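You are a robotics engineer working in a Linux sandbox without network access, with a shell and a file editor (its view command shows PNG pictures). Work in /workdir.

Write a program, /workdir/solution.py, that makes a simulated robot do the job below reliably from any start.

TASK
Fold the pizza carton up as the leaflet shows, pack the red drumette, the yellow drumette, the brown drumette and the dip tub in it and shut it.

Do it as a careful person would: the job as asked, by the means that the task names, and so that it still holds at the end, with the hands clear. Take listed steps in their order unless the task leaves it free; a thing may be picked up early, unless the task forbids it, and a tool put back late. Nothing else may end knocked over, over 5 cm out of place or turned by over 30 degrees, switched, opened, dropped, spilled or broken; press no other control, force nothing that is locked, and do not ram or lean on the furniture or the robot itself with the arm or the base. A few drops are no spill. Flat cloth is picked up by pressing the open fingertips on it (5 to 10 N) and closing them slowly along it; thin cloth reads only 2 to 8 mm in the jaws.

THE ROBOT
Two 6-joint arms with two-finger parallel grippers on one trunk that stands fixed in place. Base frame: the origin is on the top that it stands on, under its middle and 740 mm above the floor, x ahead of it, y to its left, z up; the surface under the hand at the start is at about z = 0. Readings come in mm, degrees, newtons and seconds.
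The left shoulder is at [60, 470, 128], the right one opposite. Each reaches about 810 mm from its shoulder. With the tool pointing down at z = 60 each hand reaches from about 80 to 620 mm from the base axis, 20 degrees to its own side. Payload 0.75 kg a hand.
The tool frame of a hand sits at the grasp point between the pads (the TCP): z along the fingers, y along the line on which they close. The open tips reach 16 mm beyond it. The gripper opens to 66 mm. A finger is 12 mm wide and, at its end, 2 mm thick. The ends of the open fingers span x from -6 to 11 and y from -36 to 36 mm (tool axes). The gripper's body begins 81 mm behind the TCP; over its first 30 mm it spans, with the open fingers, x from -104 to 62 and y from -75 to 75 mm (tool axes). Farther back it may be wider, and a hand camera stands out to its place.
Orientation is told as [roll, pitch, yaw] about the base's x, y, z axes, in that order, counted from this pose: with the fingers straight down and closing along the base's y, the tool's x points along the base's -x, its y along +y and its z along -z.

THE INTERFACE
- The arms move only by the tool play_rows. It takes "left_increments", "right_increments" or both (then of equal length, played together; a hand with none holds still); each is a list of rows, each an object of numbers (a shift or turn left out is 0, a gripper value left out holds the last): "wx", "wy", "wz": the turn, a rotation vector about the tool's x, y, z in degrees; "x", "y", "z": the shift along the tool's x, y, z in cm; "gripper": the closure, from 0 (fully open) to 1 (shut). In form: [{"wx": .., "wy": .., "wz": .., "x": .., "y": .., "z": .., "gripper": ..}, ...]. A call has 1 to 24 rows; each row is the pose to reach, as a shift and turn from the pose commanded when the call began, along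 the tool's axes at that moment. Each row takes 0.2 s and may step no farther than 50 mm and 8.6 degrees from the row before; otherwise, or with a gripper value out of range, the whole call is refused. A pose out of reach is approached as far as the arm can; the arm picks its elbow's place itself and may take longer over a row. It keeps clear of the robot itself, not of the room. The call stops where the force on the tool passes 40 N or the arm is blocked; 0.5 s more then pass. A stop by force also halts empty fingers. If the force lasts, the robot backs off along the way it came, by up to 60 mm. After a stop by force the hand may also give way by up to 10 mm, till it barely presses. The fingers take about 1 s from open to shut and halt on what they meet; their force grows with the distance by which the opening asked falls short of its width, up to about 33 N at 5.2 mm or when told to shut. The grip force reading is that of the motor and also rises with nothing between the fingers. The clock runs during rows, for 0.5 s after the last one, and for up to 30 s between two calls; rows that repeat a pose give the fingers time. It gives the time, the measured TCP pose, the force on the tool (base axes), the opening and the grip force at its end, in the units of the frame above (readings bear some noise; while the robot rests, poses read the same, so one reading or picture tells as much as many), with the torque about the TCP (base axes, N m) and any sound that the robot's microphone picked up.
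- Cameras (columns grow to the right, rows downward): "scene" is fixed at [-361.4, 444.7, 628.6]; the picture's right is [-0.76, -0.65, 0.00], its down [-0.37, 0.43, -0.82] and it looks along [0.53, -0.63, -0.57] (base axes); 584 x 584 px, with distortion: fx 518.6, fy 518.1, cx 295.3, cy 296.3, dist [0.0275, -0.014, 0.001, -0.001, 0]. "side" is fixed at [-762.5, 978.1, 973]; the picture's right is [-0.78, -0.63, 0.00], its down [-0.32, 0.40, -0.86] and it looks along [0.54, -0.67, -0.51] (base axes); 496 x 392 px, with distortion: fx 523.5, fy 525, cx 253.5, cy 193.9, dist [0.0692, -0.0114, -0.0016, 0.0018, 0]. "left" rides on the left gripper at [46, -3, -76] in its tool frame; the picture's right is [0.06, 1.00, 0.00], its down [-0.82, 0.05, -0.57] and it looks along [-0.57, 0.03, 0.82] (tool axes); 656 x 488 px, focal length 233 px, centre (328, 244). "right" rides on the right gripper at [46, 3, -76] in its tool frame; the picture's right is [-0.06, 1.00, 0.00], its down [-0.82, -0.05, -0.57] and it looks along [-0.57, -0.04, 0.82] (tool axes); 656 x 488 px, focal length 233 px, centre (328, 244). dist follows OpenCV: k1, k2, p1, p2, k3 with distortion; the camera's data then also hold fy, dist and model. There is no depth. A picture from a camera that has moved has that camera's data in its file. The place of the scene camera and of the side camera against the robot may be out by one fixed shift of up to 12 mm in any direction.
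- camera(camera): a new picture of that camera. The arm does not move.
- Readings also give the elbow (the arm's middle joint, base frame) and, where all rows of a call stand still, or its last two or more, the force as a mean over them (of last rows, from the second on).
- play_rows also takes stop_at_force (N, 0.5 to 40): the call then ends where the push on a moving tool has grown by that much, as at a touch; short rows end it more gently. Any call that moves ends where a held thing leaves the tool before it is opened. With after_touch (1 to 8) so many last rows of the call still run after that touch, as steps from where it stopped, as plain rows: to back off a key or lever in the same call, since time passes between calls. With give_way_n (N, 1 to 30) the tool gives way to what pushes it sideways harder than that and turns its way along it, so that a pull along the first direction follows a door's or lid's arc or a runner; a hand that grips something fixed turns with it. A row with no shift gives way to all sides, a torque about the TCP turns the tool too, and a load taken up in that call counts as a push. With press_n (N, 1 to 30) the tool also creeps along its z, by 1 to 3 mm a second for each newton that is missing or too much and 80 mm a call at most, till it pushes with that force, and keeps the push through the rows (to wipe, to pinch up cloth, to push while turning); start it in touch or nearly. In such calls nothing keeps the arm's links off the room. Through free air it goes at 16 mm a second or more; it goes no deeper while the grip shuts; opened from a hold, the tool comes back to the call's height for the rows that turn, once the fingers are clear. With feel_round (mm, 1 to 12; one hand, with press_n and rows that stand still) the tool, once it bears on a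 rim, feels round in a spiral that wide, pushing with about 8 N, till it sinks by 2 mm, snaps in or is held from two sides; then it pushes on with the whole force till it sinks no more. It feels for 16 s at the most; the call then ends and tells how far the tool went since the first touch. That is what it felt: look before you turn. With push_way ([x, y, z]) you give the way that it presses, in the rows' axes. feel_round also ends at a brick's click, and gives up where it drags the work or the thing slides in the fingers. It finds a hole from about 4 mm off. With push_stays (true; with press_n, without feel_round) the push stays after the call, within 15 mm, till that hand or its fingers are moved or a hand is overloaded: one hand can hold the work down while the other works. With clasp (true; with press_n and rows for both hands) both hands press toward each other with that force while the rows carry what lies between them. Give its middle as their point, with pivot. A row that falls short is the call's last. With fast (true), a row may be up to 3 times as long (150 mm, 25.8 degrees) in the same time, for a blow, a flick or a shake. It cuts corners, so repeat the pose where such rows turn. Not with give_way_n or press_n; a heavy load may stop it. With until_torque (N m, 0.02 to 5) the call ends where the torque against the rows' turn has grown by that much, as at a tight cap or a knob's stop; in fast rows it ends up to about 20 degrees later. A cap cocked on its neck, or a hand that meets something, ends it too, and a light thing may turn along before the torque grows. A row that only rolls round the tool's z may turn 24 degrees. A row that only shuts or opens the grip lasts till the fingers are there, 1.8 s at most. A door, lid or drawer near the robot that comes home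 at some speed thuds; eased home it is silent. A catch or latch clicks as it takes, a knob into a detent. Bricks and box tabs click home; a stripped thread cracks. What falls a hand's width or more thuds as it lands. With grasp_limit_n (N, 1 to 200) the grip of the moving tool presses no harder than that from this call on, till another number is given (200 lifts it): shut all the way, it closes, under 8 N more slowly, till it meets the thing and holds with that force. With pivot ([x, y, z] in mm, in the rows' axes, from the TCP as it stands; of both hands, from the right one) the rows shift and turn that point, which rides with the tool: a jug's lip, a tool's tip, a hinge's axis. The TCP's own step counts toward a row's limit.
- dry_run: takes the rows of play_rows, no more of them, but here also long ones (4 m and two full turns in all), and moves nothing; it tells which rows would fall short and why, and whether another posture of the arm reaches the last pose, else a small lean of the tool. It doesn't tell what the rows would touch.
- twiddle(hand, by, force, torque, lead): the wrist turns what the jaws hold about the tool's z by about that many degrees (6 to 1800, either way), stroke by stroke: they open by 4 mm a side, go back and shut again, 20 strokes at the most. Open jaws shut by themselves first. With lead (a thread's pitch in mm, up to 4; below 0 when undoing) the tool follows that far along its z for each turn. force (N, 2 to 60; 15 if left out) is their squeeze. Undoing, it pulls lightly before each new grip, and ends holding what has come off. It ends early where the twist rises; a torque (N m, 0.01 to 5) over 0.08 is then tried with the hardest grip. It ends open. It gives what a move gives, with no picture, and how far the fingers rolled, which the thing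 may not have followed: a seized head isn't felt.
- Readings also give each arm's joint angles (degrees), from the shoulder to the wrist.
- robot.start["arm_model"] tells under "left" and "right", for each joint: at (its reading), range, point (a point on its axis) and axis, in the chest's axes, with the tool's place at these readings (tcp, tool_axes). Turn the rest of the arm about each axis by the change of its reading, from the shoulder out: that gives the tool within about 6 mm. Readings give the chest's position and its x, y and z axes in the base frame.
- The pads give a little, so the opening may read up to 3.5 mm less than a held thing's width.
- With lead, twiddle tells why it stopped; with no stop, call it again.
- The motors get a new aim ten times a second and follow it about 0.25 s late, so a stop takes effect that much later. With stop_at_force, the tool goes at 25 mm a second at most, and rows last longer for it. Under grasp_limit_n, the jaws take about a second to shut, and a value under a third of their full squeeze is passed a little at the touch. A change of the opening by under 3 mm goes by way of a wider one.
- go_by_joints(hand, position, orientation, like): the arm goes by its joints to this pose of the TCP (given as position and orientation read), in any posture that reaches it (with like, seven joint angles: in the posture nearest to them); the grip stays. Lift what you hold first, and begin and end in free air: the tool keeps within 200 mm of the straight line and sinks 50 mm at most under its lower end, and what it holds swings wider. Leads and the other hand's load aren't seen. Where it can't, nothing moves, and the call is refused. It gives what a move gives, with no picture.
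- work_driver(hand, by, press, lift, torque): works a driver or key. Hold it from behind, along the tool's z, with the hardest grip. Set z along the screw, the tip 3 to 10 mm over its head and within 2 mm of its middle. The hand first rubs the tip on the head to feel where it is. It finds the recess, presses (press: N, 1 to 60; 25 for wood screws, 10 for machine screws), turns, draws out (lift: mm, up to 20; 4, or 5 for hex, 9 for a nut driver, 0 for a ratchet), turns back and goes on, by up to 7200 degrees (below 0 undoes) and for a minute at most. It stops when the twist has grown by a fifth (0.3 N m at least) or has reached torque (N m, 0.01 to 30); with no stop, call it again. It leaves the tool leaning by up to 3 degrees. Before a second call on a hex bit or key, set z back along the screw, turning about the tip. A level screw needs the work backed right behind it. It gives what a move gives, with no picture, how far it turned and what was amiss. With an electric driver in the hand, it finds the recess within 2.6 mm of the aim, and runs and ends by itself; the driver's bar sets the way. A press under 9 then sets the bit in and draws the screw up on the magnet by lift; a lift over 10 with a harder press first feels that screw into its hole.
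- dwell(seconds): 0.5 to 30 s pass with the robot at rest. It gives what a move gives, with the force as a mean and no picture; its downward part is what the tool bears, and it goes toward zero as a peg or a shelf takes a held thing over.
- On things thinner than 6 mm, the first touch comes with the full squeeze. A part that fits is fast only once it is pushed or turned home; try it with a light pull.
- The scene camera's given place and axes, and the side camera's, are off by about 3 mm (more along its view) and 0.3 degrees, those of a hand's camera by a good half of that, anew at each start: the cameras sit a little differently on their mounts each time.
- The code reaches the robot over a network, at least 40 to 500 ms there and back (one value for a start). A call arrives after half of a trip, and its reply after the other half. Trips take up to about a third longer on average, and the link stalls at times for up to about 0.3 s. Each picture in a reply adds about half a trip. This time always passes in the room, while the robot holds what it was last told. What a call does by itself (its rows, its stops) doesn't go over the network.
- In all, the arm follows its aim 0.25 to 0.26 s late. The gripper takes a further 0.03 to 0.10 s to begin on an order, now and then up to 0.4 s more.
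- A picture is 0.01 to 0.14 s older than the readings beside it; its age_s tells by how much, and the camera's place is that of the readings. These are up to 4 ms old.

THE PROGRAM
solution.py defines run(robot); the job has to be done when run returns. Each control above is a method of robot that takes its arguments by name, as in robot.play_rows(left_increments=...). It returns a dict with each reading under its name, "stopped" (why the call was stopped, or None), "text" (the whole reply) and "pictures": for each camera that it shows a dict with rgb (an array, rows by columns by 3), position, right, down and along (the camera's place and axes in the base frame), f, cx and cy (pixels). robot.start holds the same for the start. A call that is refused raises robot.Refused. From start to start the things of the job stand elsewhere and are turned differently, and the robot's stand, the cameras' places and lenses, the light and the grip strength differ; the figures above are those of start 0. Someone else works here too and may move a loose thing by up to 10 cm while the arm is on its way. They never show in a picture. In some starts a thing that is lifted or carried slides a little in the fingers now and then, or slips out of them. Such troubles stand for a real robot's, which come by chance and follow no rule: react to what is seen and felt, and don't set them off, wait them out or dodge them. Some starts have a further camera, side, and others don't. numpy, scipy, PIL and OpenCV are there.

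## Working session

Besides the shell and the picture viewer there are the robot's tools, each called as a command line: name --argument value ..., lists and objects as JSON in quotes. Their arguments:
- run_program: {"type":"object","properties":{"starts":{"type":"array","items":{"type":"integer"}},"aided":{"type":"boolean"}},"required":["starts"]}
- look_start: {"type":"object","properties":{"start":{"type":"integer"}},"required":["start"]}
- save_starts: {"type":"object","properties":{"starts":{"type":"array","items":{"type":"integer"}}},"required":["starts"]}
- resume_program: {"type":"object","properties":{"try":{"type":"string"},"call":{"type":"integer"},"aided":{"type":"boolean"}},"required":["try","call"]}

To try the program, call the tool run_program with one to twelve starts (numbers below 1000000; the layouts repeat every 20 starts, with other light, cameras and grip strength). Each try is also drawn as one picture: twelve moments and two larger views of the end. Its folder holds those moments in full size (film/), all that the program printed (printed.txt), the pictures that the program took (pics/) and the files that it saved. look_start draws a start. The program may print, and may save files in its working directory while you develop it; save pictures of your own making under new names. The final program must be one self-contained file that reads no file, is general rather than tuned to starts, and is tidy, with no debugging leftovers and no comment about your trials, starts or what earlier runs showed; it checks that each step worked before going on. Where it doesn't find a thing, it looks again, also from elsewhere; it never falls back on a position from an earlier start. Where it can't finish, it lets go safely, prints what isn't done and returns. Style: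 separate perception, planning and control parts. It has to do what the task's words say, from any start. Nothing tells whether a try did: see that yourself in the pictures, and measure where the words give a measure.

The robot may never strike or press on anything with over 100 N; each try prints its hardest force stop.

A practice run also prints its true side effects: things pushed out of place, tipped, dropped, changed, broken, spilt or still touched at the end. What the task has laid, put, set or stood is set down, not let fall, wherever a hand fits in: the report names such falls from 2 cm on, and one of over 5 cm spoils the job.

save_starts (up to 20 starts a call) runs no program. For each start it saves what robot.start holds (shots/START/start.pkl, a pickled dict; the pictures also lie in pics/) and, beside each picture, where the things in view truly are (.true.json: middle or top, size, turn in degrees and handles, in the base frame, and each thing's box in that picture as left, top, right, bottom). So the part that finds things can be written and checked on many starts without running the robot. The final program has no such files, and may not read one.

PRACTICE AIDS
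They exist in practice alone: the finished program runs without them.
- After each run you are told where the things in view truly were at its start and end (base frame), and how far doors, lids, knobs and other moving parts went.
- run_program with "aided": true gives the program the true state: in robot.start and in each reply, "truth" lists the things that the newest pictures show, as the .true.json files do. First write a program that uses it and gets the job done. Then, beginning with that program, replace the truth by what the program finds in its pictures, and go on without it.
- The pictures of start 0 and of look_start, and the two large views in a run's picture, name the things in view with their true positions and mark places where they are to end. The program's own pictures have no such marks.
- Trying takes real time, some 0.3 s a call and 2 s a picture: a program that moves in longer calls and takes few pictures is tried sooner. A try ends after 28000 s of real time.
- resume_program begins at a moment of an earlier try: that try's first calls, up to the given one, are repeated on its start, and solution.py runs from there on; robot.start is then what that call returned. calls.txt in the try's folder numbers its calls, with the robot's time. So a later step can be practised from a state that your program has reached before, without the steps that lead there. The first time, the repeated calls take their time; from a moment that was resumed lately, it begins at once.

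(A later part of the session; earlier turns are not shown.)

```bash
cd /workdir && ls && wc -l p/*.py && cat p/a_geo.py p/b_model.py
```

```text
__pycache__
dv.py
exp
last.sh
mk.sh
mk2.sh
mont.py
off.py
p
pics
runs
shots
solution.py
src
start0
tmp
   90 p/a_geo.py
  173 p/b_model.py
   75 p/c_state.py
  251 p/d_plan.py
   42 p/dev.py
  195 p/e_arms.py
  158 p/f_move.py
  307 p/g_fold.py
 1291 total
"""Folds the pizza carton, packs the three drumettes and the dip tub in it and shuts it.

Parts: geometry, models (arm and carton), perception, planning, control, skills, the job.
Lengths are in mm, angles in degrees, forces in N; poses are 4x4 matrices.
"""
import itertools
import re
from typing import Callable, NamedTuple

import cv2
import numpy as np
from scipy import ndimage, sparse
from scipy.sparse import csgraph
from scipy.spatial import cKDTree
from scipy.spatial.transform import Rotation

# ======================================================================================
# Geometry
# ======================================================================================

inv = np.linalg.inv
norm = np.linalg.norm
X, Y, Z = np.eye(3)


def sin(deg):
    return np.sin(np.radians(deg))


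def cos(deg):
    return np.cos(np.radians(deg))


def atan2(y, x):
    return np.degrees(np.arctan2(y, x))


def wrap(deg):
    return (deg + 180.0) % 360.0 - 180.0


def turn(axis, deg):
    """Rotation matrix about an axis; an array of angles gives an array of matrices."""
    k = np.asarray(axis, float) / norm(axis)
    cross = np.array([[0, -k[2], k[1]], [k[2], 0, -k[0]], [-k[1], k[0], 0]])
    deg = np.asarray(deg, float)[..., None, None]
    return np.eye(3) + sin(deg) * cross + (1 - cos(deg)) * cross @ cross


def rotvec(rot):
    return Rotation.from_matrix(rot).as_rotvec(degrees=True)


def from_rotvec(vec):
    return Rotation.from_rotvec(vec, degrees=True).as_matrix()


def pose(point=(0, 0, 0), rot=np.eye(3)):
    point = np.asarray(point, float)
    out = np.zeros(np.broadcast_shapes(point.shape[:-1], rot.shape[:-2]) + (4, 4))
    out[..., :3, :3], out[..., :3, 3], out[..., 3, 3] = rot, point, 1
    return out


def flat_pose(place):
    """Pose of a thing on the table from its (x, y, yaw)."""
    place = np.asarray(place, float)
    return pose(place * [1, 1, 0], turn(Z, place[..., 2]))


def apply(frame, points):
    points = np.asarray(points, float)
    if points.ndim == 1:
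        return frame[..., :3, :3] @ points + frame[..., :3, 3]
    return points @ np.swapaxes(frame[..., :3, :3], -1, -2) + frame[..., None, :3, 3]


def shifted(frame, shift):
    return pose(shift) @ frame


def blend(a, b, share):
    rot = a[:3, :3] @ from_rotvec(rotvec(a[:3, :3].T @ b[:3, :3]) * share)
    return pose(a[:3, 3] + (b[:3, 3] - a[:3, 3]) * share, rot)


class Trouble(Exception):
    """A step did not work out."""


# ======================================================================================
# Models: the arms
# ======================================================================================

HANDS = ("left", "right")
OTHER = {"left": "right", "right": "left"}
MIRROR = {"left": -1.0, "right": 1.0}
SHOULDER = {"left": np.array([60, 470, 127.9]), "right": np.array([60, -470, 127.9])}
UPPER_ARM, FOREARM, HAND_LENGTH, ELBOW_KINK = 305.9, 300.0, 199.7, 11.31
JOINT_RANGE = np.array([[-175, 175], [-104, 70], [2, 178], [-175, 175], [8, 126], [-175, 175.0]])
WRIST_TO_TOOL = turn(Y, 90)
TOOL_DOWN = np.diag([-1.0, 1.0, -1.0])
FULL_OPENING = 66.0
FINGERTIP = np.array([3.0, 0.0, 15.5])

# Balls (x, y, z, radius in the tool frame) that cover the gripper, the open fingers first.
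FINGER_BALLS = 4
GRIPPER_BALLS = np.array([
    [3, -34, 8, 8], [3, 34, 8, 8], [0, -40, -32, 22], [0, 40, -32, 22],
    [-20, -64, -86, 14], [-20, 64, -86, 14], [16, -64, -86, 14], [16, 64, -86, 14],
    [0, -36, -75, 28], [0, 36, -75, 28], [52, 0, -82, 14], [-82, 0, -120, 34], [-8, 0, -120, 40],
    [0, 0, -160, 38], [0, 0, -200, 38]], float)


def arm_chain(hand, q):
    """Tool pose, and a point on and the direction of each joint's axis."""
    side, shoulder = MIRROR[hand], SHOULDER[hand]
    waist = turn(Z, side * q[0])
    elbow = shoulder + waist @ turn(Y, q[1] + ELBOW_KINK) @ (UPPER_ARM * Z)
    fore = waist @ turn(Y, q[1] + q[2] - 90)
    wrist = elbow + fore @ (FOREARM * X)
    rolled = fore @ turn(X, side * q[3])
    pitched = rolled @ turn(Y, q[4])
    end = pitched @ turn(X, side * q[5])
    tool = pose(wrist + end @ (HAND_LENGTH * X), end @ WRIST_TO_TOOL)
    points = np.array([shoulder, shoulder, elbow, wrist, wrist, wrist])
    axes = np.array([side * Z, waist[:, 1], waist[:, 1], side * fore[:, 0], rolled[:, 1], side * pitched[:, 0]])
    return tool, points, axes


def tool_pose(hand, q):
    return arm_chain(hand, q)[0]


def joints_for(hand, tool):
    """Joint angles (elbow up) for any array of tool poses; NaN where out of reach."""
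    side = MIRROR[hand]
    end = tool[..., :3, :3] @ WRIST_TO_TOOL.T
    wrist = tool[..., :3, 3] - end[..., 0] * HAND_LENGTH - SHOULDER[hand]
    waist = atan2(wrist[..., 1], wrist[..., 0])
    out, height, span = np.hypot(wrist[..., 0], wrist[..., 1]), wrist[..., 2], norm(wrist, axis=-1)
    bend = (UPPER_ARM ** 2 + span ** 2 - FOREARM ** 2) / (2 * UPPER_ARM * span)
    upper = atan2(out, height) - np.degrees(np.arccos(np.where(np.abs(bend) < 0.995, bend, np.nan)))
    slope = atan2(UPPER_ARM * cos(upper) - height, out - UPPER_ARM * sin(upper))
    m = np.swapaxes(turn(Z, waist) @ turn(Y, slope), -1, -2) @ end
    return np.stack([side * waist, upper - ELBOW_KINK, slope + 90 - upper + ELBOW_KINK,
                     side * atan2(m[..., 1, 0], -m[..., 2, 0]), np.degrees(np.arccos(np.clip(m[..., 0, 0], -1, 1))),
                     side * atan2(m[..., 0, 1], m[..., 0, 2])], -1)


def joint_margin(q):
    """Degrees left to the nearest joint limit."""
    return np.nan_to_num(np.minimum(q - JOINT_RANGE[:, 0], JOINT_RANGE[:, 1] - q).min(-1), nan=-99.0)


def arm_balls(hand, tool, q):
    """Middles and radii of balls that cover the gripper, the forearm and the elbow."""
    heading, upper = MIRROR[hand] * q[..., 0], q[..., 1] + ELBOW_KINK
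    elbow = SHOULDER[hand] + UPPER_ARM * np.stack([cos(heading) * sin(upper), sin(heading) * sin(upper), cos(upper)], -1)
    gripper = apply(tool, GRIPPER_BALLS[:, :3])
    wrist = gripper[..., -1:, :]
    forearm = wrist + (elbow[..., None, :] - wrist) * np.array([0.2, 0.4, 0.6, 0.8, 1.0])[:, None]
    return np.concatenate([gripper, forearm], -2), np.r_[GRIPPER_BALLS[:, 3], np.full(5, 36.0)]


def joint_lag(hand, q, way):
    """How far the soft joints rest behind their aim: sag, and friction against their last way."""
    tool, points, axes = arm_chain(hand, q)
    masses = ((points[2], 0.5, 2), (points[3], 0.5, 3), ((points[3] + tool[:3, 3]) / 2, 1.0, 6))
    load = np.array([sum(mass * np.cross(at - points[j], -Z) @ axes[j] for at, mass, joints in masses if j < joints)
                     for j in range(6)]) / 600
    friction = np.array([0.17, 0.37, 0.18, 0.13, 0.24, 0.23]) + np.array([0, 0.54, 0.34, 0, 0, 0]) * np.abs(load)
    return np.array([0, -1, -0.5, -2.5, -0.7, 0]) * load + way * friction


def joint_spring(hand, q, force, at):
    """How far the joints' aim has to lead for the tool's point `at` to exert a force."""
    tool, points, axes = arm_chain(hand, q)
    torque = (np.cross((apply(tool, at) - points) / 1000, force) * axes).sum(1)
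    return np.array([0.44, 0.21, 0.22, 0.55, 0.25, 2.2]) * torque


def pointing(yaw, lean=0.0, towards=0.0):
    """Tool pointing down and turned by yaw, with its body leaning to the heading `towards`."""
    return turn(Z, towards) @ turn(Y, lean) @ turn(Z, yaw - towards) @ TOOL_DOWN


def with_tip_at(point, rot, sideways=0.0):
    """Tool pose that puts the fingertips' middle (or a point beside it, along y) at a point."""
    return pose(np.asarray(point, float) - rot @ (FINGERTIP + sideways * Y), rot)


# ======================================================================================
# Models: the carton
# ======================================================================================
# Its frame lies on the table under the middle of the bottom, y towards the lid. A panel is
# given by its parent, a point on its crease, the way it points when flat, and its outline.

CARD = 3.0


def _band(half_width, y0, y1):
    return [(-half_width, y0), (half_width, y0), (half_width, y1), (-half_width, y1)]


def _panels():
    panels = {
        "bottom": (None, (0, 0), 0, _band(91.5, -86.5, 86.5)),
        "front wall": ("bottom", (0, -86.5), -90, _band(91.5, -134.5, -86.5)),
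        "wall top": ("front wall", (0, -134.5), -90, _band(88, -141.2, -134.5)),
        "inner wall": ("wall top", (0, -141.2), -90, _band(88, -186.5, -141.2)),
        "back wall": ("bottom", (0, 86.5), 90, _band(91.5, 86.5, 134.5)),
        "lid": ("back wall", (0, 134.5), 90, _band(86.5, 134.5, 298.3)),
        "flap": ("lid", (0, 298.3), 90, [(-82, 298.3), (82, 298.3), (71, 336), (-71, 336)]),
    }
    for name, sign in (("right", 1), ("left", -1)):
        for part, parent, crease, heading, outline in (
                ("side", "bottom", (91.5, 0), 0, [(91.5, -83.2), (139.5, -83.2), (139.5, 83.2), (91.5, 83.2)]),
                ("front ear", f"{name} side", (116, -83.2), -90,
                 [(94.5, -83.2), (138.5, -83.2), (138.5, -121), (129, -142), (94.5, -142)]),
                ("back ear", f"{name} side", (116, 83.2), 90,
                 [(94.5, 83.2), (138.5, 83.2), (138.5, 119), (129, 138.5), (94.5, 138.5)]),
                ("wing", "lid", (86.5, 232), 0, [(86.5, 141), (98, 146), (112, 162), (124, 186), (124, 278), (86.5, 294)])):
            panels[f"{name} {part}"] = (parent, (sign * crease[0], crease[1]), heading if heading or sign > 0 else 180,
                                        [(sign * x, y) for x, y in outline])
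    return {name: dict(parent=parent, crease=flat_pose([*crease, heading]), outline=np.array(outline, float))
            for name, (parent, crease, heading, outline) in panels.items()}


PANELS = _panels()
PANEL_WIDTH = {"left side": 48.0, "right side": 48.0, "left wing": 37.5, "right wing": 37.5, "flap": 37.7,
               "inner wall": 45.3}


def panel_frames(angles):
    """For each panel, the pose that takes its points from the flat blank to the folded one."""
    frames = {}
    for name, panel in PANELS.items():
        hinge = shifted(panel["crease"], CARD / 2 * Z)
        fold = hinge @ pose(rot=turn(-Y, angles.get(name, 0.0))) @ inv(hinge)
        frames[name] = frames[panel["parent"]] @ fold if panel["parent"] else np.eye(4)
    return frames


def carton_points(*shapes):
    """Points spread over the carton, in its frame, as it is folded in any of these shapes."""
    points = []
    for frames in map(panel_frames, shapes):
        for name, panel in PANELS.items():
            corners = np.c_[panel["outline"], np.full(len(panel["outline"]), CARD / 2)]
            rim = np.vstack([np.linspace(a, b, int(np.ceil(norm(a - b) / 24)), endpoint=False)
                             for a, b in zip(corners, np.roll(corners, 1, 0))])
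            shares = (1.0, 0.7, 0.35) if name == "lid" else (1.0,)
            points += [apply(frames[name], rim * share + corners.mean(0) * (1 - share)) for share in shares]
    points = np.vstack(points)
    return points[np.unique(np.round(points / 9), axis=0, return_index=True)[1]]


def springs_back_to(folded):
    """The angle that a crease keeps after it was folded this far."""
    return max(0.0, 0.62 * (folded - 12.0))
```

```bash
cd /workdir && cat p/c_state.py p/d_plan.py
```

```text
# ======================================================================================
# Perception: what is known of the arms' errors and of the carton's place
# ======================================================================================


def read_tool(reply, hand):
    rot = Rotation.from_euler("xyz", reply[f"{hand}_orientation"], degrees=True).as_matrix()
    return pose(reply[f"{hand}_position"], rot @ TOOL_DOWN)


def read_camera(picture):
    axes = np.c_[picture["right"], picture["down"], picture["along"]]
    return pose(picture["position"], Rotation.from_matrix(axes).as_matrix())


class Estimate:
    """Kalman filter over each arm's errors (joint offsets, camera shift, base shift) and the carton's place."""

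    ARM_SPREAD = [0.5, 0.4, 0.4, 2.5, 0.7, 3.0, 1.2, 1.2, 1.5, 2.0, 2.0, 1.0]
    PLACE = slice(24, 27)

    def __init__(self, start):
        self.mount = {hand: inv(read_tool(start, hand)) @ read_camera(start["pictures"][hand]) for hand in HANDS}
        self.x = np.zeros(27)
        self.cov = np.diag(np.array(self.ARM_SPREAD * 2 + [30.0, 30.0, 10.0]) ** 2)
        self.angles = dict.fromkeys(PANELS, 0.0)

    @property
    def place(self):
        return self.x[self.PLACE].copy()

    @property
    def carton(self):
        return flat_pose(self.place)

    def errors(self, hand, x=None):
        first = 12 * HANDS.index(hand)
        return np.split((self.x if x is None else x)[first:first + 12], [6, 9])

    def tool(self, hand, q, x=None):
        """True pose of the tool at these joint readings."""
        offsets, _, base = self.errors(hand, x)
        return shifted(tool_pose(hand, q + offsets), base)

    def joints(self, hand, tool):
        """Joint readings at which the tool truly has this pose."""
        offsets, _, base = self.errors(hand)
        return joints_for(hand, shifted(tool, -base)) - offsets

    def camera(self, hand, q, x=None):
        return self.tool(hand, q, x) @ shifted(self.mount[hand], self.errors(hand, x)[1])

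    def move_carton(self, place, mm, deg):
        """The carton is thought to have gone to this place, give or take so much."""
        self.x[self.PLACE] = place
        self.cov[self.PLACE, self.PLACE] += np.diag([mm, mm, deg]) ** 2

    def update(self, slopes, miss, noise):
        spread = slopes @ self.cov @ slopes.T + noise
        gain = self.cov @ slopes.T @ inv(spread)
        self.x = self.x + gain @ miss
        self.cov = self.cov - gain @ spread @ gain.T

    def touch(self, hand, q, tip, level):
        """Takes in that a fingertip rests at this height. Tells by how much it was thought to be higher."""
        def height(x):
            return apply(self.tool(hand, q, x), tip)[2]
        slopes = np.array([[(height(self.x + 0.01 * way) - height(self.x)) / 0.01 for way in np.eye(len(self.x))]])
        miss = height(self.x) - level
        base_height = 12 * HANDS.index(hand) + 11
        self.cov[base_height, base_height] += 1.0
        self.update(slopes, np.array([-miss]), np.array([[0.04]]))
        return miss


# ======================================================================================
# Planning: room for the carton and the arms
# ======================================================================================
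# A solid is a function that gives the distance of points from it.


def upright(outside, top):
    def gap(points):
        out, above = outside(points[..., :2]), points[..., 2] - top
        return np.hypot(np.maximum(out, 0), np.maximum(above, 0)) + np.minimum(np.maximum(out, above), 0)
    return gap


def post(middle, radius, top):
    return upright(lambda xy: np.hypot(xy[..., 0] - middle[0], xy[..., 1] - middle[1]) - radius, top)


def block(place, size):
    back = inv(flat_pose(place))

    def outside(xy):
        over = np.abs(xy @ back[:2, :2].T + back[:2, 3]) - np.array(size[:2]) / 2
        return np.hypot(*np.moveaxis(np.maximum(over, 0), -1, 0)) + np.minimum(over.max(-1), 0)
    return upright(outside, size[2])


def easel(place, size):
    """A block whose face slopes back, along its y, from its foot to its top."""
    box, frame = block(place, size), flat_pose(place)
    normal = frame[:3, :3] @ [0, -size[2], size[1]] / np.hypot(size[1], size[2])
    foot = apply(frame, [0, -size[1] / 2, 0])
    return lambda points: np.maximum(box(points), (points - foot) @ normal)


TRUNK = [post((0, 0), 52, 45), post((0, 0), 36, 100), post((0, 0), 20, 900)]
ARM_FEET = [solid for at in SHOULDER.values()
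            for solid in (post(at, 108, 75), post(at, 62, 170), block((-50, at[1], 0), (190, 204, 75)))]
TABLE_EDGE = -45.0
AT_EASE = {"joint": 12.0, "gap": 16.0}


class Option(NamedTuple):
    """A way for one hand to do a step: its telling tool poses as a function of the carton's poses."""
    hand: str
    tools: Callable
    how: object = None
    cost: float = 0.0


def fixed_to_carton(hand, tools, how=None, cost=0.0):
    return Option(hand, lambda cartons: cartons[..., None, :, :] @ np.array(tools), how, cost)


def leaning_home(hand, tips, yaw, lean, how=None, cost=0.0):
    """Fingertips at points of the carton, the tool turned and leaning with respect to the way to its shoulder."""
    def tools(cartons):
        points = apply(cartons, tips)
        way = SHOULDER[hand] - points.mean(-2)
        heading = atan2(way[..., 1], way[..., 0])
        rot = pointing(heading + 180 + yaw, lean, heading)[..., None, :, :]
        return pose(points - rot @ FINGERTIP, rot)
    return Option(hand, tools, how, cost + lean)


class Need(NamedTuple):
    """What a step needs: room for the carton's points, one of the options and, if any, one of the helpers."""
    points: np.ndarray
    options: list
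    helpers: list = None
    fits: Callable = None  # whether an option goes with a helper


class Plan(NamedTuple):
    way: np.ndarray  # the carton's places, from where it is to where the step is done
    option: Option
    helper: Option
    ease: float


def ball_gap(a, b):
    """Least gap between two sets of balls."""
    (middles_a, radii_a), (middles_b, radii_b) = a, b
    apart = norm(middles_a[..., :, None, :] - middles_b[..., None, :, :], axis=-1)
    return (apart - radii_a[:, None] - radii_b).min((-1, -2))


class Room:
    """The things on the table that the carton and the arms have to keep clear of."""

    def __init__(self):
        self.things = {}

    def gap(self, points, but=()):
        solids = TRUNK + ARM_FEET + [solid for name, solid in self.things.items() if name not in but]
        return np.min([solid(points) for solid in solids], 0)

    def carton_gap(self, cartons, points):
        """Flat card slides under the robot's feet, but not under loose things."""
        gaps = [np.full(cartons.shape[:-2], 99.0)]
        gaps += [solid(apply(cartons, points)).min(-1) for solid in self.things.values()]
        raised = points[points[:, 2] > 2 * CARD]
        if len(raised):
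            gaps += [solid(apply(cartons, raised)).min(-1) for solid in TRUNK + ARM_FEET]
        return np.min(gaps, 0)

    def ease(self, hand, tools, but=()):
        """1 where an arm takes a row of poses with room to spare; under 0 where it can't."""
        q = joints_for(hand, tools)
        ease = np.minimum(joint_margin(q).min(-1) / AT_EASE["joint"], 1.0)
        ease[np.abs(np.diff(q, axis=-2)).max((-1, -2), initial=0) > 120] = -1
        some = ease > 0
        middles, radii = arm_balls(hand, tools[some], q[some])
        gaps = (self.gap(middles, but) - radii).min((-1, -2), initial=99)
        over_table = middles[..., :2, 0].min((-1, -2), initial=99) - TABLE_EDGE
        ease[some] = np.minimum(ease[some], np.minimum(gaps, over_table) / AT_EASE["gap"])
        return ease

    def best(self, need, places, costs, least):
        """(cost, place's number, option, helper, ease) of the cheapest way to meet a need at one of these places."""
        cartons = flat_pose(places)
        room = np.minimum(self.carton_gap(cartons, need.points) / AT_EASE["gap"], 1.0)
        usable = np.nonzero(room >= least)[0]
        cartons, room = cartons[usable], room[usable]

        def rate(options):
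            ease = np.minimum([self.ease(option.hand, option.tools(cartons)) for option in options], room)
            price = np.array([[option.cost] for option in options]) + 250 * (1 - ease)
            return ease, np.where(ease >= least, price, np.inf)

        if not len(usable) or not need.options:
            return None
        ease, price = rate(need.options)
        price = price + costs[usable]
        if not need.helpers:
            i, n = np.unravel_index(price.argmin(), price.shape)
            return (price[i, n], usable[n], need.options[i], None, ease[i, n]) if price[i, n] < np.inf else None
        helper_ease, helper_price = rate(need.helpers)
        found = None
        for n in np.argsort(price.min(0) + helper_price.min(0))[:60]:
            pairs = price[:, n, None] + helper_price[None, :, n]
            if pairs.min() >= (found[0] if found else np.inf):
                break
            working = {i: _balls(need.options[i], cartons[n]) for i in np.nonzero(price[:, n] < np.inf)[0]}
            helping = {j: _balls(need.helpers[j], cartons[n]) for j in np.nonzero(helper_price[:, n] < np.inf)[0]}
            for i, j in zip(*np.unravel_index(np.argsort(pairs, axis=None), pairs.shape)):
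                if pairs[i, j] >= (found[0] if found else np.inf):
                    break
                option, helper = need.options[i], need.helpers[j]
                if option.hand != helper.hand and (need.fits is None or need.fits(option, helper)):
                    apart = min(ball_gap(working[i], helping[j]) / (2 * AT_EASE["gap"]), 1.0)
                    total = pairs[i, j] + 250 * (1 - apart)
                    if apart >= least and total < (found[0] if found else np.inf):
                        found = (total, usable[n], option, helper, min(ease[i, n], helper_ease[j, n], apart))
        return found

    def _ways(self, place, points, turnable):
        """A lattice of places round the carton, with the cost of getting to each and the place before it."""
        axes = [place[0] + 15 * np.arange(-22, 23), place[1] + 15 * np.arange(-30, 31),
                place[2] + 10 * (np.arange(-14, 15) if turnable else np.zeros(1))]
        axes = [axis[((axis >= low) & (axis <= high)) | (np.abs(axis - at) <= max(low - at, at - high) + 0.1)]
                for axis, at, (low, high) in zip(axes, place, ((20, 340), (-330, 150), (-999, 999)))]
        places = np.stack(np.meshgrid(*axes, indexing="ij"), -1)
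        number = np.arange(places[..., 0].size).reshape(places.shape[:3])
        places = places.reshape(-1, 3)
        here = norm(places - place, axis=1).argmin()
        gap = np.concatenate([self.carton_gap(flat_pose(part), points) for part in np.array_split(places, 20)])
        toll = np.where(gap >= min(6.0, gap[here] - 0.5), 15 * (1 + np.clip(20 - gap, 0, 30) / 5), np.inf)
        a = np.concatenate([np.delete(number, -1, axis).ravel() for axis in range(3)])
        b = np.concatenate([np.delete(number, 0, axis).ravel() for axis in range(3)])
        free = np.isfinite(toll[a] + toll[b])
        graph = sparse.coo_matrix((np.maximum(toll[a], toll[b])[free], (a[free], b[free])), (len(places),) * 2)
        return (places, *csgraph.dijkstra(graph, directed=False, indices=here, return_predecessors=True))

    def plan(self, need, place, points, turnable):
        """Where and how a step is best done; None if nowhere."""
        found = self.best(need, place[None], np.zeros(1), 0.55)
        if found:
            return Plan(place[None], *found[2:])
        places, costs, before = self._ways(place, points, turnable)
        order = np.argsort(costs)[:np.isfinite(costs).sum()]
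        for least in (0.75, 0.3):
            for batch in np.array_split(order, max(1, len(order) // 400)):
                if found and found[0] < 0.3 * costs[batch[0]] + 40:
                    break
                better = self.best(need, places[batch], 0.3 * costs[batch], least)
                if better and (not found or better[0] < found[0]):
                    found = (better[0], batch[better[1]], *better[2:])
            if found:
                way = [found[1]]
                while before[way[0]] >= 0:
                    way.insert(0, before[way[0]])
                return Plan(places[way], *found[2:])
        return None

    def leg(self, way, points, holds):
        """The longest straight move along a way that one of the holds can make: (places, hold)."""
        least = min(8.0, self.carton_gap(flat_pose(way), points).min() - 0.5)
        for end in way[:0:-1]:
            places = np.linspace(way[0], end, int(norm((end - way[0]) * [1, 1, 3]) / 12) + 2)
            cartons = flat_pose(places)
            if self.carton_gap(cartons, points).min() >= least:
                eases = [self.ease(hold.hand, hold.tools(cartons).reshape(1, -1, 4, 4))[0] for hold in holds]
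                prices = [hold.cost + 250 * (1 - ease) if ease > 0.4 else np.inf for hold, ease in zip(holds, eases)]
                if min(prices) < np.inf:
                    return places, holds[int(np.argmin(prices))]
        raise Trouble("no hand can move the carton")

    def route(self, hand, start, goal, balls, but=()):
        """Joint angles that lead an arm from start to goal, clear of everything and of these balls."""
        def gaps(qs):
            middles, radii = arm_balls(hand, np.array([tool_pose(hand, q) for q in qs]), qs)
            free = np.minimum(self.gap(middles, but), middles[..., 2]) - radii
            return np.minimum(free.min(-1), ball_gap((middles, radii), balls))

        def gap(route):
            corners = [start, *route]
            return gaps(np.vstack([np.linspace(a, b, int(np.abs(b - a)[:3].max() / 2 + np.abs(b - a)[3:].max() / 6) + 2)
                                   for a, b in zip(corners, corners[1:])])).min()

        def raised(q, height):
            for back in (0, 40, 90):
                tool = tool_pose(hand, q)
                home = (SHOULDER[hand] - tool[:3, 3]) * [1, 1, 0]
                higher = joints_for(hand, shifted(tool, height * Z + back * home / norm(home)))
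                if joint_margin(higher) > 4:
                    return higher
            return q + [0, -height / 8, 0, 0, 0, 0]

        wanted = min(25.0, gaps(np.array([start, goal])).min() - 2)
        routes = [[goal]] + [[raised(start, height), raised(goal, height), goal] for height in (50, 110, 190)]
        for height in (60, 150):
            a, b = raised(start, height), raised(goal, height)
            for tucked in ([-10, 75, 60], [-35, 85, 90]):
                a2, b2 = (np.r_[q[0], tucked[:2], 0, tucked[2], q[5]] for q in (a, b))
                routes += [[a, (a2 + b2) / 2, b, goal], [a, a2, b2, b, goal]]
        found = []
        for route in routes:
            found.append(gap(route))
            if found[-1] >= wanted:
                return route
        if max(found) > min(5.0, wanted - 4):
            return routes[int(np.argmax(found))]
        raise Trouble(f"no free way for the {hand} hand")


def _balls(option, carton):
    tools = option.tools(carton)
    middles, radii = arm_balls(option.hand, tools, joints_for(option.hand, tools))
    return middles.reshape(-1, 3), np.tile(radii, len(tools))
```

```bash
cd /workdir && cat p/e_arms.py p/f_move.py
```

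```text
# ======================================================================================
# Control: the arms
# ======================================================================================


class Step(NamedTuple):
    """A pose, an opening and a downward push to go to; what is None stays as it is."""
    pose: np.ndarray = None
    opening: float = None
    push: float = None
    speed: float = 25.0  # mm a row
    spin: float = 6.0  # degrees a row


def rows_between(a, b, speed, spin):
    """How many rows it takes from one pose to another."""
    way = max(norm(b[:3, 3] - a[:3, 3]) / speed, norm(rotvec(a[:3, :3].T @ b[:3, :3])) / spin)
    return max(1, int(np.ceil(way - 1e-6)))


class Arm:
    """What an arm was last told."""

    def __init__(self, hand, reply):
        self.told = read_tool(reply, hand)
        self.q = joints_for(hand, self.told)
        self.way = np.zeros(6)
        self.opening = FULL_OPENING
        self.push = 0.0
        self.bearing = 0.0  # the finger that carries the push: -1, 1, or 0 for both
        self.anchored = False


class Arms:
    """Moves the tools along true poses: allows for the arms' errors, their sag, friction and give."""

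    def __init__(self, robot, estimate):
        self.robot, self.estimate, self.reply = robot, estimate, robot.start
        self.arm = {hand: Arm(hand, robot.start) for hand in HANDS}
        self.heard = []

    def reading(self, hand, what):
        return self.reply[f"{hand}_{what}"]

    def joints(self, hand):
        return joints_for(hand, read_tool(self.reply, hand))

    def tool(self, hand):
        return self.estimate.tool(hand, self.joints(hand))

    def goal(self, hand):
        return self.estimate.tool(hand, self.arm[hand].q)

    def _command(self, hand, tool):
        """Rows count from the pose last commanded; a move by joints makes that pose a known one."""
        angles = Rotation.from_matrix(tool[:3, :3] @ TOOL_DOWN).as_euler("xyz", degrees=True)
        self.reply = self.robot.go_by_joints(hand=hand, position=tool[:3, 3].tolist(), orientation=angles.tolist(),
                                             like=np.insert(joints_for(hand, tool), 2, 0.0).tolist())

    def anchor(self, hand):
        arm = self.arm[hand]
        arm.way = np.zeros(6)
        arm.told = tool_pose(hand, arm.q + joint_lag(hand, arm.q, arm.way))
        self._command(hand, arm.told)
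        arm.anchored = True

    def _samples(self, hand, steps):
        """(tool pose, opening, push) for each row."""
        arm, rows = self.arm[hand], []
        last = (self.goal(hand), arm.opening, arm.push)
        for step in steps:
            goal = tuple(old if new is None else new for old, new in zip(last, step))
            count = max(rows_between(last[0], goal[0], step.speed, step.spin),
                        int(np.ceil(max((goal[2] - last[2]) / 6, (last[2] - goal[2]) / 12))))
            for share in np.arange(1, count + 1) / count:
                opening = last[1] + (goal[1] - last[1]) * share if last[1] > 0 and goal[1] > 0 else goal[1]
                rows.append((blend(last[0], goal[0], share), opening, last[2] + (goal[2] - last[2]) * share))
            last = goal
        return rows

    def _aims(self, hand, samples):
        """(pose to command, opening) for each row, from what the arm was last told on."""
        arm = self.arm[hand]
        aims = [(arm.told, arm.opening)]
        for tool, opening, push in samples:
            q = self.estimate.joints(hand, tool)
            arm.way = np.clip(arm.way + (q - arm.q) / 0.15, -1, 1)
            width = opening if opening > 0 else self.reading(hand, "opening")
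            give = joint_spring(hand, q, -push * Z, FINGERTIP + arm.bearing * width / 2 * Y)
            arm.told = tool_pose(hand, q + joint_lag(hand, q, arm.way) + give)
            arm.q, arm.opening, arm.push = q, opening, push
            aims.append((arm.told, opening))
        return aims

    @staticmethod
    def _rows(aims):
        rows = []
        for (_, before), (tool, opening) in zip(aims, aims[1:]):
            change = inv(aims[0][0]) @ tool
            row = dict(zip(("wx", "wy", "wz", "x", "y", "z"), np.r_[rotvec(change[:3, :3]), change[:3, 3] / 10].tolist()))
            if abs(opening - before) > 1e-6:
                row["gripper"] = float(np.clip(1 - opening / FULL_OPENING, 0, 1))
            rows.append(row)
        return rows

    def move(self, paths, carrying=False, **options):
        """Plays {hand: steps} together."""
        samples = {hand: self._samples(hand, steps) for hand, steps in paths.items()}
        count = max(map(len, samples.values()))
        for hand, rows in samples.items():
            rows += rows[-1:] * (count - len(rows))
            if joint_margin(self.estimate.joints(hand, np.array([row[0] for row in rows]))).min() < 0.5:
                raise Trouble(f"the {hand} hand can't reach")
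        aims = {hand: self._aims(hand, rows) for hand, rows in samples.items()}
        for i in range(count, 0, -1):
            parts = max(rows_between(rows[i - 1][0], rows[i][0], 48, 8.3) for rows in aims.values())
            for rows in aims.values():
                rows[i:i] = [(blend(rows[i - 1][0], rows[i][0], k / parts), rows[i][1]) for k in range(1, parts)]
        self._play(aims, carrying, options)

    def _play(self, aims, carrying, options):
        done, count = 0, len(next(iter(aims.values()))) - 1
        while done < count:
            rows = {f"{hand}_increments": self._rows(aims[hand][done:done + 25]) for hand in aims}
            self.reply = self.robot.play_rows(**rows, **options)
            self.note()
            stopped = self.reply["stopped"]
            if not stopped:
                done += 24
            elif "left the tool" in stopped and not carrying:  # only card that came off the fingers
                done += int(re.search(r"row (\d+)", stopped).group(1))
                for hand in aims:
                    self._command(hand, aims[hand][done][0])
            else:
                for hand in aims:
                    arm = self.arm[hand]
                    arm.told, arm.q, arm.push, arm.anchored = read_tool(self.reply, hand), self.joints(hand), 0.0, False
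                    arm.opening = max(self.reading(hand, "opening"), 0.1)
                raise Trouble(stopped)

    def fingertip(self, hand):
        """The tip that carries the push, in the tool's frame."""
        return FINGERTIP + self.arm[hand].bearing * self.reading(hand, "opening") / 2 * Y

    def land(self, hand, steps, level):
        """Ends these steps with a light touch on a surface at this height, and learns the arm's error from it."""
        for push in (5.0, 9.0, 13.0, 17.0, 21.0, 25.0):
            self.move({hand: steps + [Step(push=push), Step()]})
            if self.reading(hand, "wrist_force")[2] > 5.5:
                return self.estimate.touch(hand, self.joints(hand), self.fingertip(hand), level)
            steps = []
        raise Trouble(f"the {hand} hand finds nothing to rest on")

    def push_for(self, hand, force):
        """The push to ask for next, so that the hand comes to press with this force."""
        return max(0.0, self.arm[hand].push + np.clip(0.6 * (force - self.reading(hand, "wrist_force")[2]), -9, 9))

    def bear(self, hand, force):
        """Presses down where the hand rests, with about this force."""
        for _ in range(6):
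            if abs(self.reading(hand, "wrist_force")[2] - force) < 3:
                return
            self.move({hand: [Step(push=self.push_for(hand, force)), Step()]})

    def press_to(self, hand, step, most):
        """Takes a short step down against what resists it, pushing as hard as needed up to `most`. Tells if it got there."""
        force = self.reading(hand, "wrist_force")[2]
        push = max(0.0, self.arm[hand].push - 3 - max(0.0, force - most + 10))
        for _ in range(8):
            self.move({hand: [step._replace(push=push), Step()]})
            if apply(self.tool(hand), self.fingertip(hand))[2] - apply(self.goal(hand), self.fingertip(hand))[2] < 4:
                return True
            if self.reading(hand, "wrist_force")[2] > most - 2:
                break
            push = self.push_for(hand, most + 4)
        return False

    def note(self):
        pass

    def follow(self, hand, route, opening=None):
        """Goes through free air through these poses, straight in the joints' space."""
        if not self.arm[hand].anchored:
            self.anchor(hand)
        steps, last = [], self.arm[hand].q
        for q in (self.estimate.joints(hand, tool) for tool in route):
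            for count in itertools.count(1):
                tools = [self.estimate.tool(hand, between) for between in np.linspace(last, q, count + 1)]
                if all(rows_between(a, b, 38, 7.2) == 1 for a, b in zip(tools, tools[1:])):
                    break
            steps += [Step(tool, opening, speed=45, spin=8) for tool in tools[1:]]
            last = q
        self.move({hand: steps})


# ======================================================================================
# Skills: getting about, and moving the carton
# ======================================================================================

PARKING = {"left": pose((210, 330, 270), pointing(-40)), "right": pose((230, -620, 330), pointing(-40))}
SIDES = ("right side", "left side")


def crease_frame(name, angles, along=0.0):
    """On a panel's crease, at the underside of its parent: x across the crease, z to the inside."""
    return panel_frames(angles)[PANELS[name]["parent"]] @ PANELS[name]["crease"] @ pose(along * Y)


def astride(frame, flip, angle, depth, sway=0.0):
    """Fingers on both sides of a panel at this angle, their tips so far from its crease."""
    panel = frame @ pose(CARD / 2 * Z, turn(-Y, angle - 90))
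    return panel @ with_tip_at(depth * Z, turn(X, sway) @ pointing(90 * flip))


class Worker:
    """The two arms and the eyes in their room."""

    def __init__(self, arms, eyes, room):
        self.arms, self.eyes, self.room, self.estimate = arms, eyes, room, arms.estimate
        self.angles = self.estimate.angles
        self.parked = dict.fromkeys(HANDS, False)

    def move(self, hand, steps, **options):
        self.arms.move({hand: steps}, **options)

    def reach(self, hand, tool, opening=None, but=()):
        """Takes a hand through free air to a pose."""
        other = OTHER[hand]
        middles, radii = arm_balls(other, self.arms.goal(other), self.arms.arm[other].q)
        card = apply(self.estimate.carton, carton_points(self.angles))
        balls = np.vstack([middles, card]), np.r_[radii + 10, np.full(len(card), 4.0)]
        goal = joints_for(hand, tool)
        if joint_margin(goal) < 1:
            raise Trouble(f"the {hand} hand can't reach")
        route = self.room.route(hand, joints_for(hand, self.arms.goal(hand)), goal, balls, but)
        self.parked[hand] = False
        self.arms.follow(hand, [tool_pose(hand, q) for q in route], opening)

    def park(self, hand):
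        if not self.parked[hand]:
            self.reach(hand, PARKING[hand])
            self.parked[hand] = True

    def rise(self, hand, height=70.0, opening=None):
        self.move(hand, [Step(push=0), Step(shifted(self.arms.goal(hand), height * Z), opening)])

    def back_off(self):
        """Frees the hands from whatever they are in, and has a fresh look."""
        for hand in HANDS:
            if apply(self.arms.goal(hand), FINGERTIP)[2] < 70:
                wider = min(FULL_OPENING, max(self.arms.reading(hand, "opening") + 12, 26))
                self.move(hand, [Step(opening=wider, push=0), Step(), Step(self.arms.goal(hand) @ pose(-25 * Z), speed=8)])
                self.rise(hand, 55)
        self.eyes.expect(self.estimate.place, 20, 8)
        self.eyes.check("right")

    def persist(self, what, done, action, tries):
        """Repeats an action till it is seen to have worked."""
        for _ in range(tries):
            if done():
                return
            try:
                action()
            except Trouble as trouble:
                print(f"{what}: {trouble}")
                self.back_off()
        if not done():
            raise Trouble(f"{what} isn't done")

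    def rests(self, spots):
        """Ways to rest the fingertips on flat card, at any of these spots."""
        return [leaning_home(hand, [(x, y, CARD + 75), (x, y, CARD)], yaw, lean, "rest")
                for hand in HANDS for x, y in spots for yaw in (-90, 0, 90)
                for lean in ((0, 20, 35) if hand == "left" else (0, 20))]

    def flat_spots(self):
        spots = [(0, 0), (-35, -35), (35, -35), (-35, 35), (35, 35)]
        if max(self.angles[name] for name in ("front wall", "wall top", "inner wall")) < 5:
            spots += [(-55, -165), (55, -165), (0, -120)]
        if self.angles["back wall"] < 5:
            spots += [(0, 190)]
        return spots

    def clear_of_carton(self, options, *shapes):
        """The options with which the gripper's body stays off the carton, as it lies now and is folded so."""
        body, card = GRIPPER_BALLS[FINGER_BALLS:], cKDTree(apply(self.estimate.carton, carton_points(*shapes)))
        return [option for option in options
                if (card.query(apply(option.tools(self.estimate.carton), body[:, :3]))[0] - body[:, 3]).min() > 3]

    def holds(self, upright=False, later=None):
        """A standing wall is a handle; till there is one, the blank is slid with the fingertips."""
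        walls = {name: 0.0 for name in SIDES if self.angles[name] > 55}
        if self.angles["inner wall"] > 80:
            walls["front wall"] = 3.3  # it is folded double
        holds = []
        for (name, inward), flip, along, sway in itertools.product(walls.items(), (1, -1), (0, -55, 55), (0, -20, 20, -40, 40)):
            frame = crease_frame(name, self.angles, along) @ pose(-inward * X)
            angles = [min(self.angles[name] + 8, 90)] + [91] * upright
            tools = [astride(frame, flip, angle, depth, sway) for angle in angles for depth in (76, 24)]
            holds += [fixed_to_carton(hand, tools, name, abs(sway) + abs(along) / 3) for hand in HANDS]
        return self.clear_of_carton(holds or self.rests(self.flat_spots()), self.angles, later or self.angles)

    def rest_on(self, option, force, spread=12):
        """Puts the fingertips down on the card and presses."""
        hand, (above, down) = option.hand, option.tools(self.estimate.carton)
        self.reach(hand, above, spread)
        self.arms.arm[hand].bearing = 0
        self.arms.land(hand, [Step(shifted(down, 9 * Z)), Step(down, speed=3)], CARD)
        self.move(hand, [Step(down, push=0.6 * force)])
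        self.arms.bear(hand, force)

    def take_hold(self, hold):
        """Grips a standing wall."""
        hand = hold.hand
        self.reach(hand, hold.tools(self.estimate.carton)[0], 34)
        self.eyes.check(hand)
        above, down, *_ = hold.tools(self.estimate.carton)
        self.move(hand, [Step(above), Step(down, speed=12), Step(opening=0), Step()], grasp_limit_n=200)

    def let_go(self, hand):
        tool = self.arms.goal(hand)
        self.move(hand, [Step(opening=26, push=0), Step(tool @ pose(-52 * Z), speed=15)])

    def slide(self, places, hold):
        """Moves the carton over the table, through these places."""
        hand, tools = hold.hand, hold.tools(flat_pose(places))
        self.park(OTHER[hand])
        if hold.how == "rest":
            self.rest_on(hold, 12)
            self.move(hand, [Step(tool, speed=14) for tool in tools[1:, 1]] + [Step()])
            self.rise(hand)
        else:
            self.take_hold(hold)
            self.move(hand, [Step(tool, speed=14, spin=4) for tool in tools[1:, 1]] + [Step()])
            self.let_go(hand)
        self.eyes.expect(places[-1], 5, 3)
        self.eyes.check(hand)

    def prepare(self, need):
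        """Brings the carton to where a step can be done, and tells how."""
        for _ in range(8):
            points, holds = carton_points(self.angles), self.holds()
            plan = self.room.plan(need, self.estimate.place, points, holds[0].how != "rest")
            if plan is None:
                raise Trouble("there is no room for the next step")
            if len(plan.way) == 1:
                if plan.helper is None:
                    self.park(OTHER[plan.option.hand])
                return plan
            self.slide(*self.room.leg(plan.way, points, holds))
        raise Trouble("the carton doesn't come to where it is needed")
```

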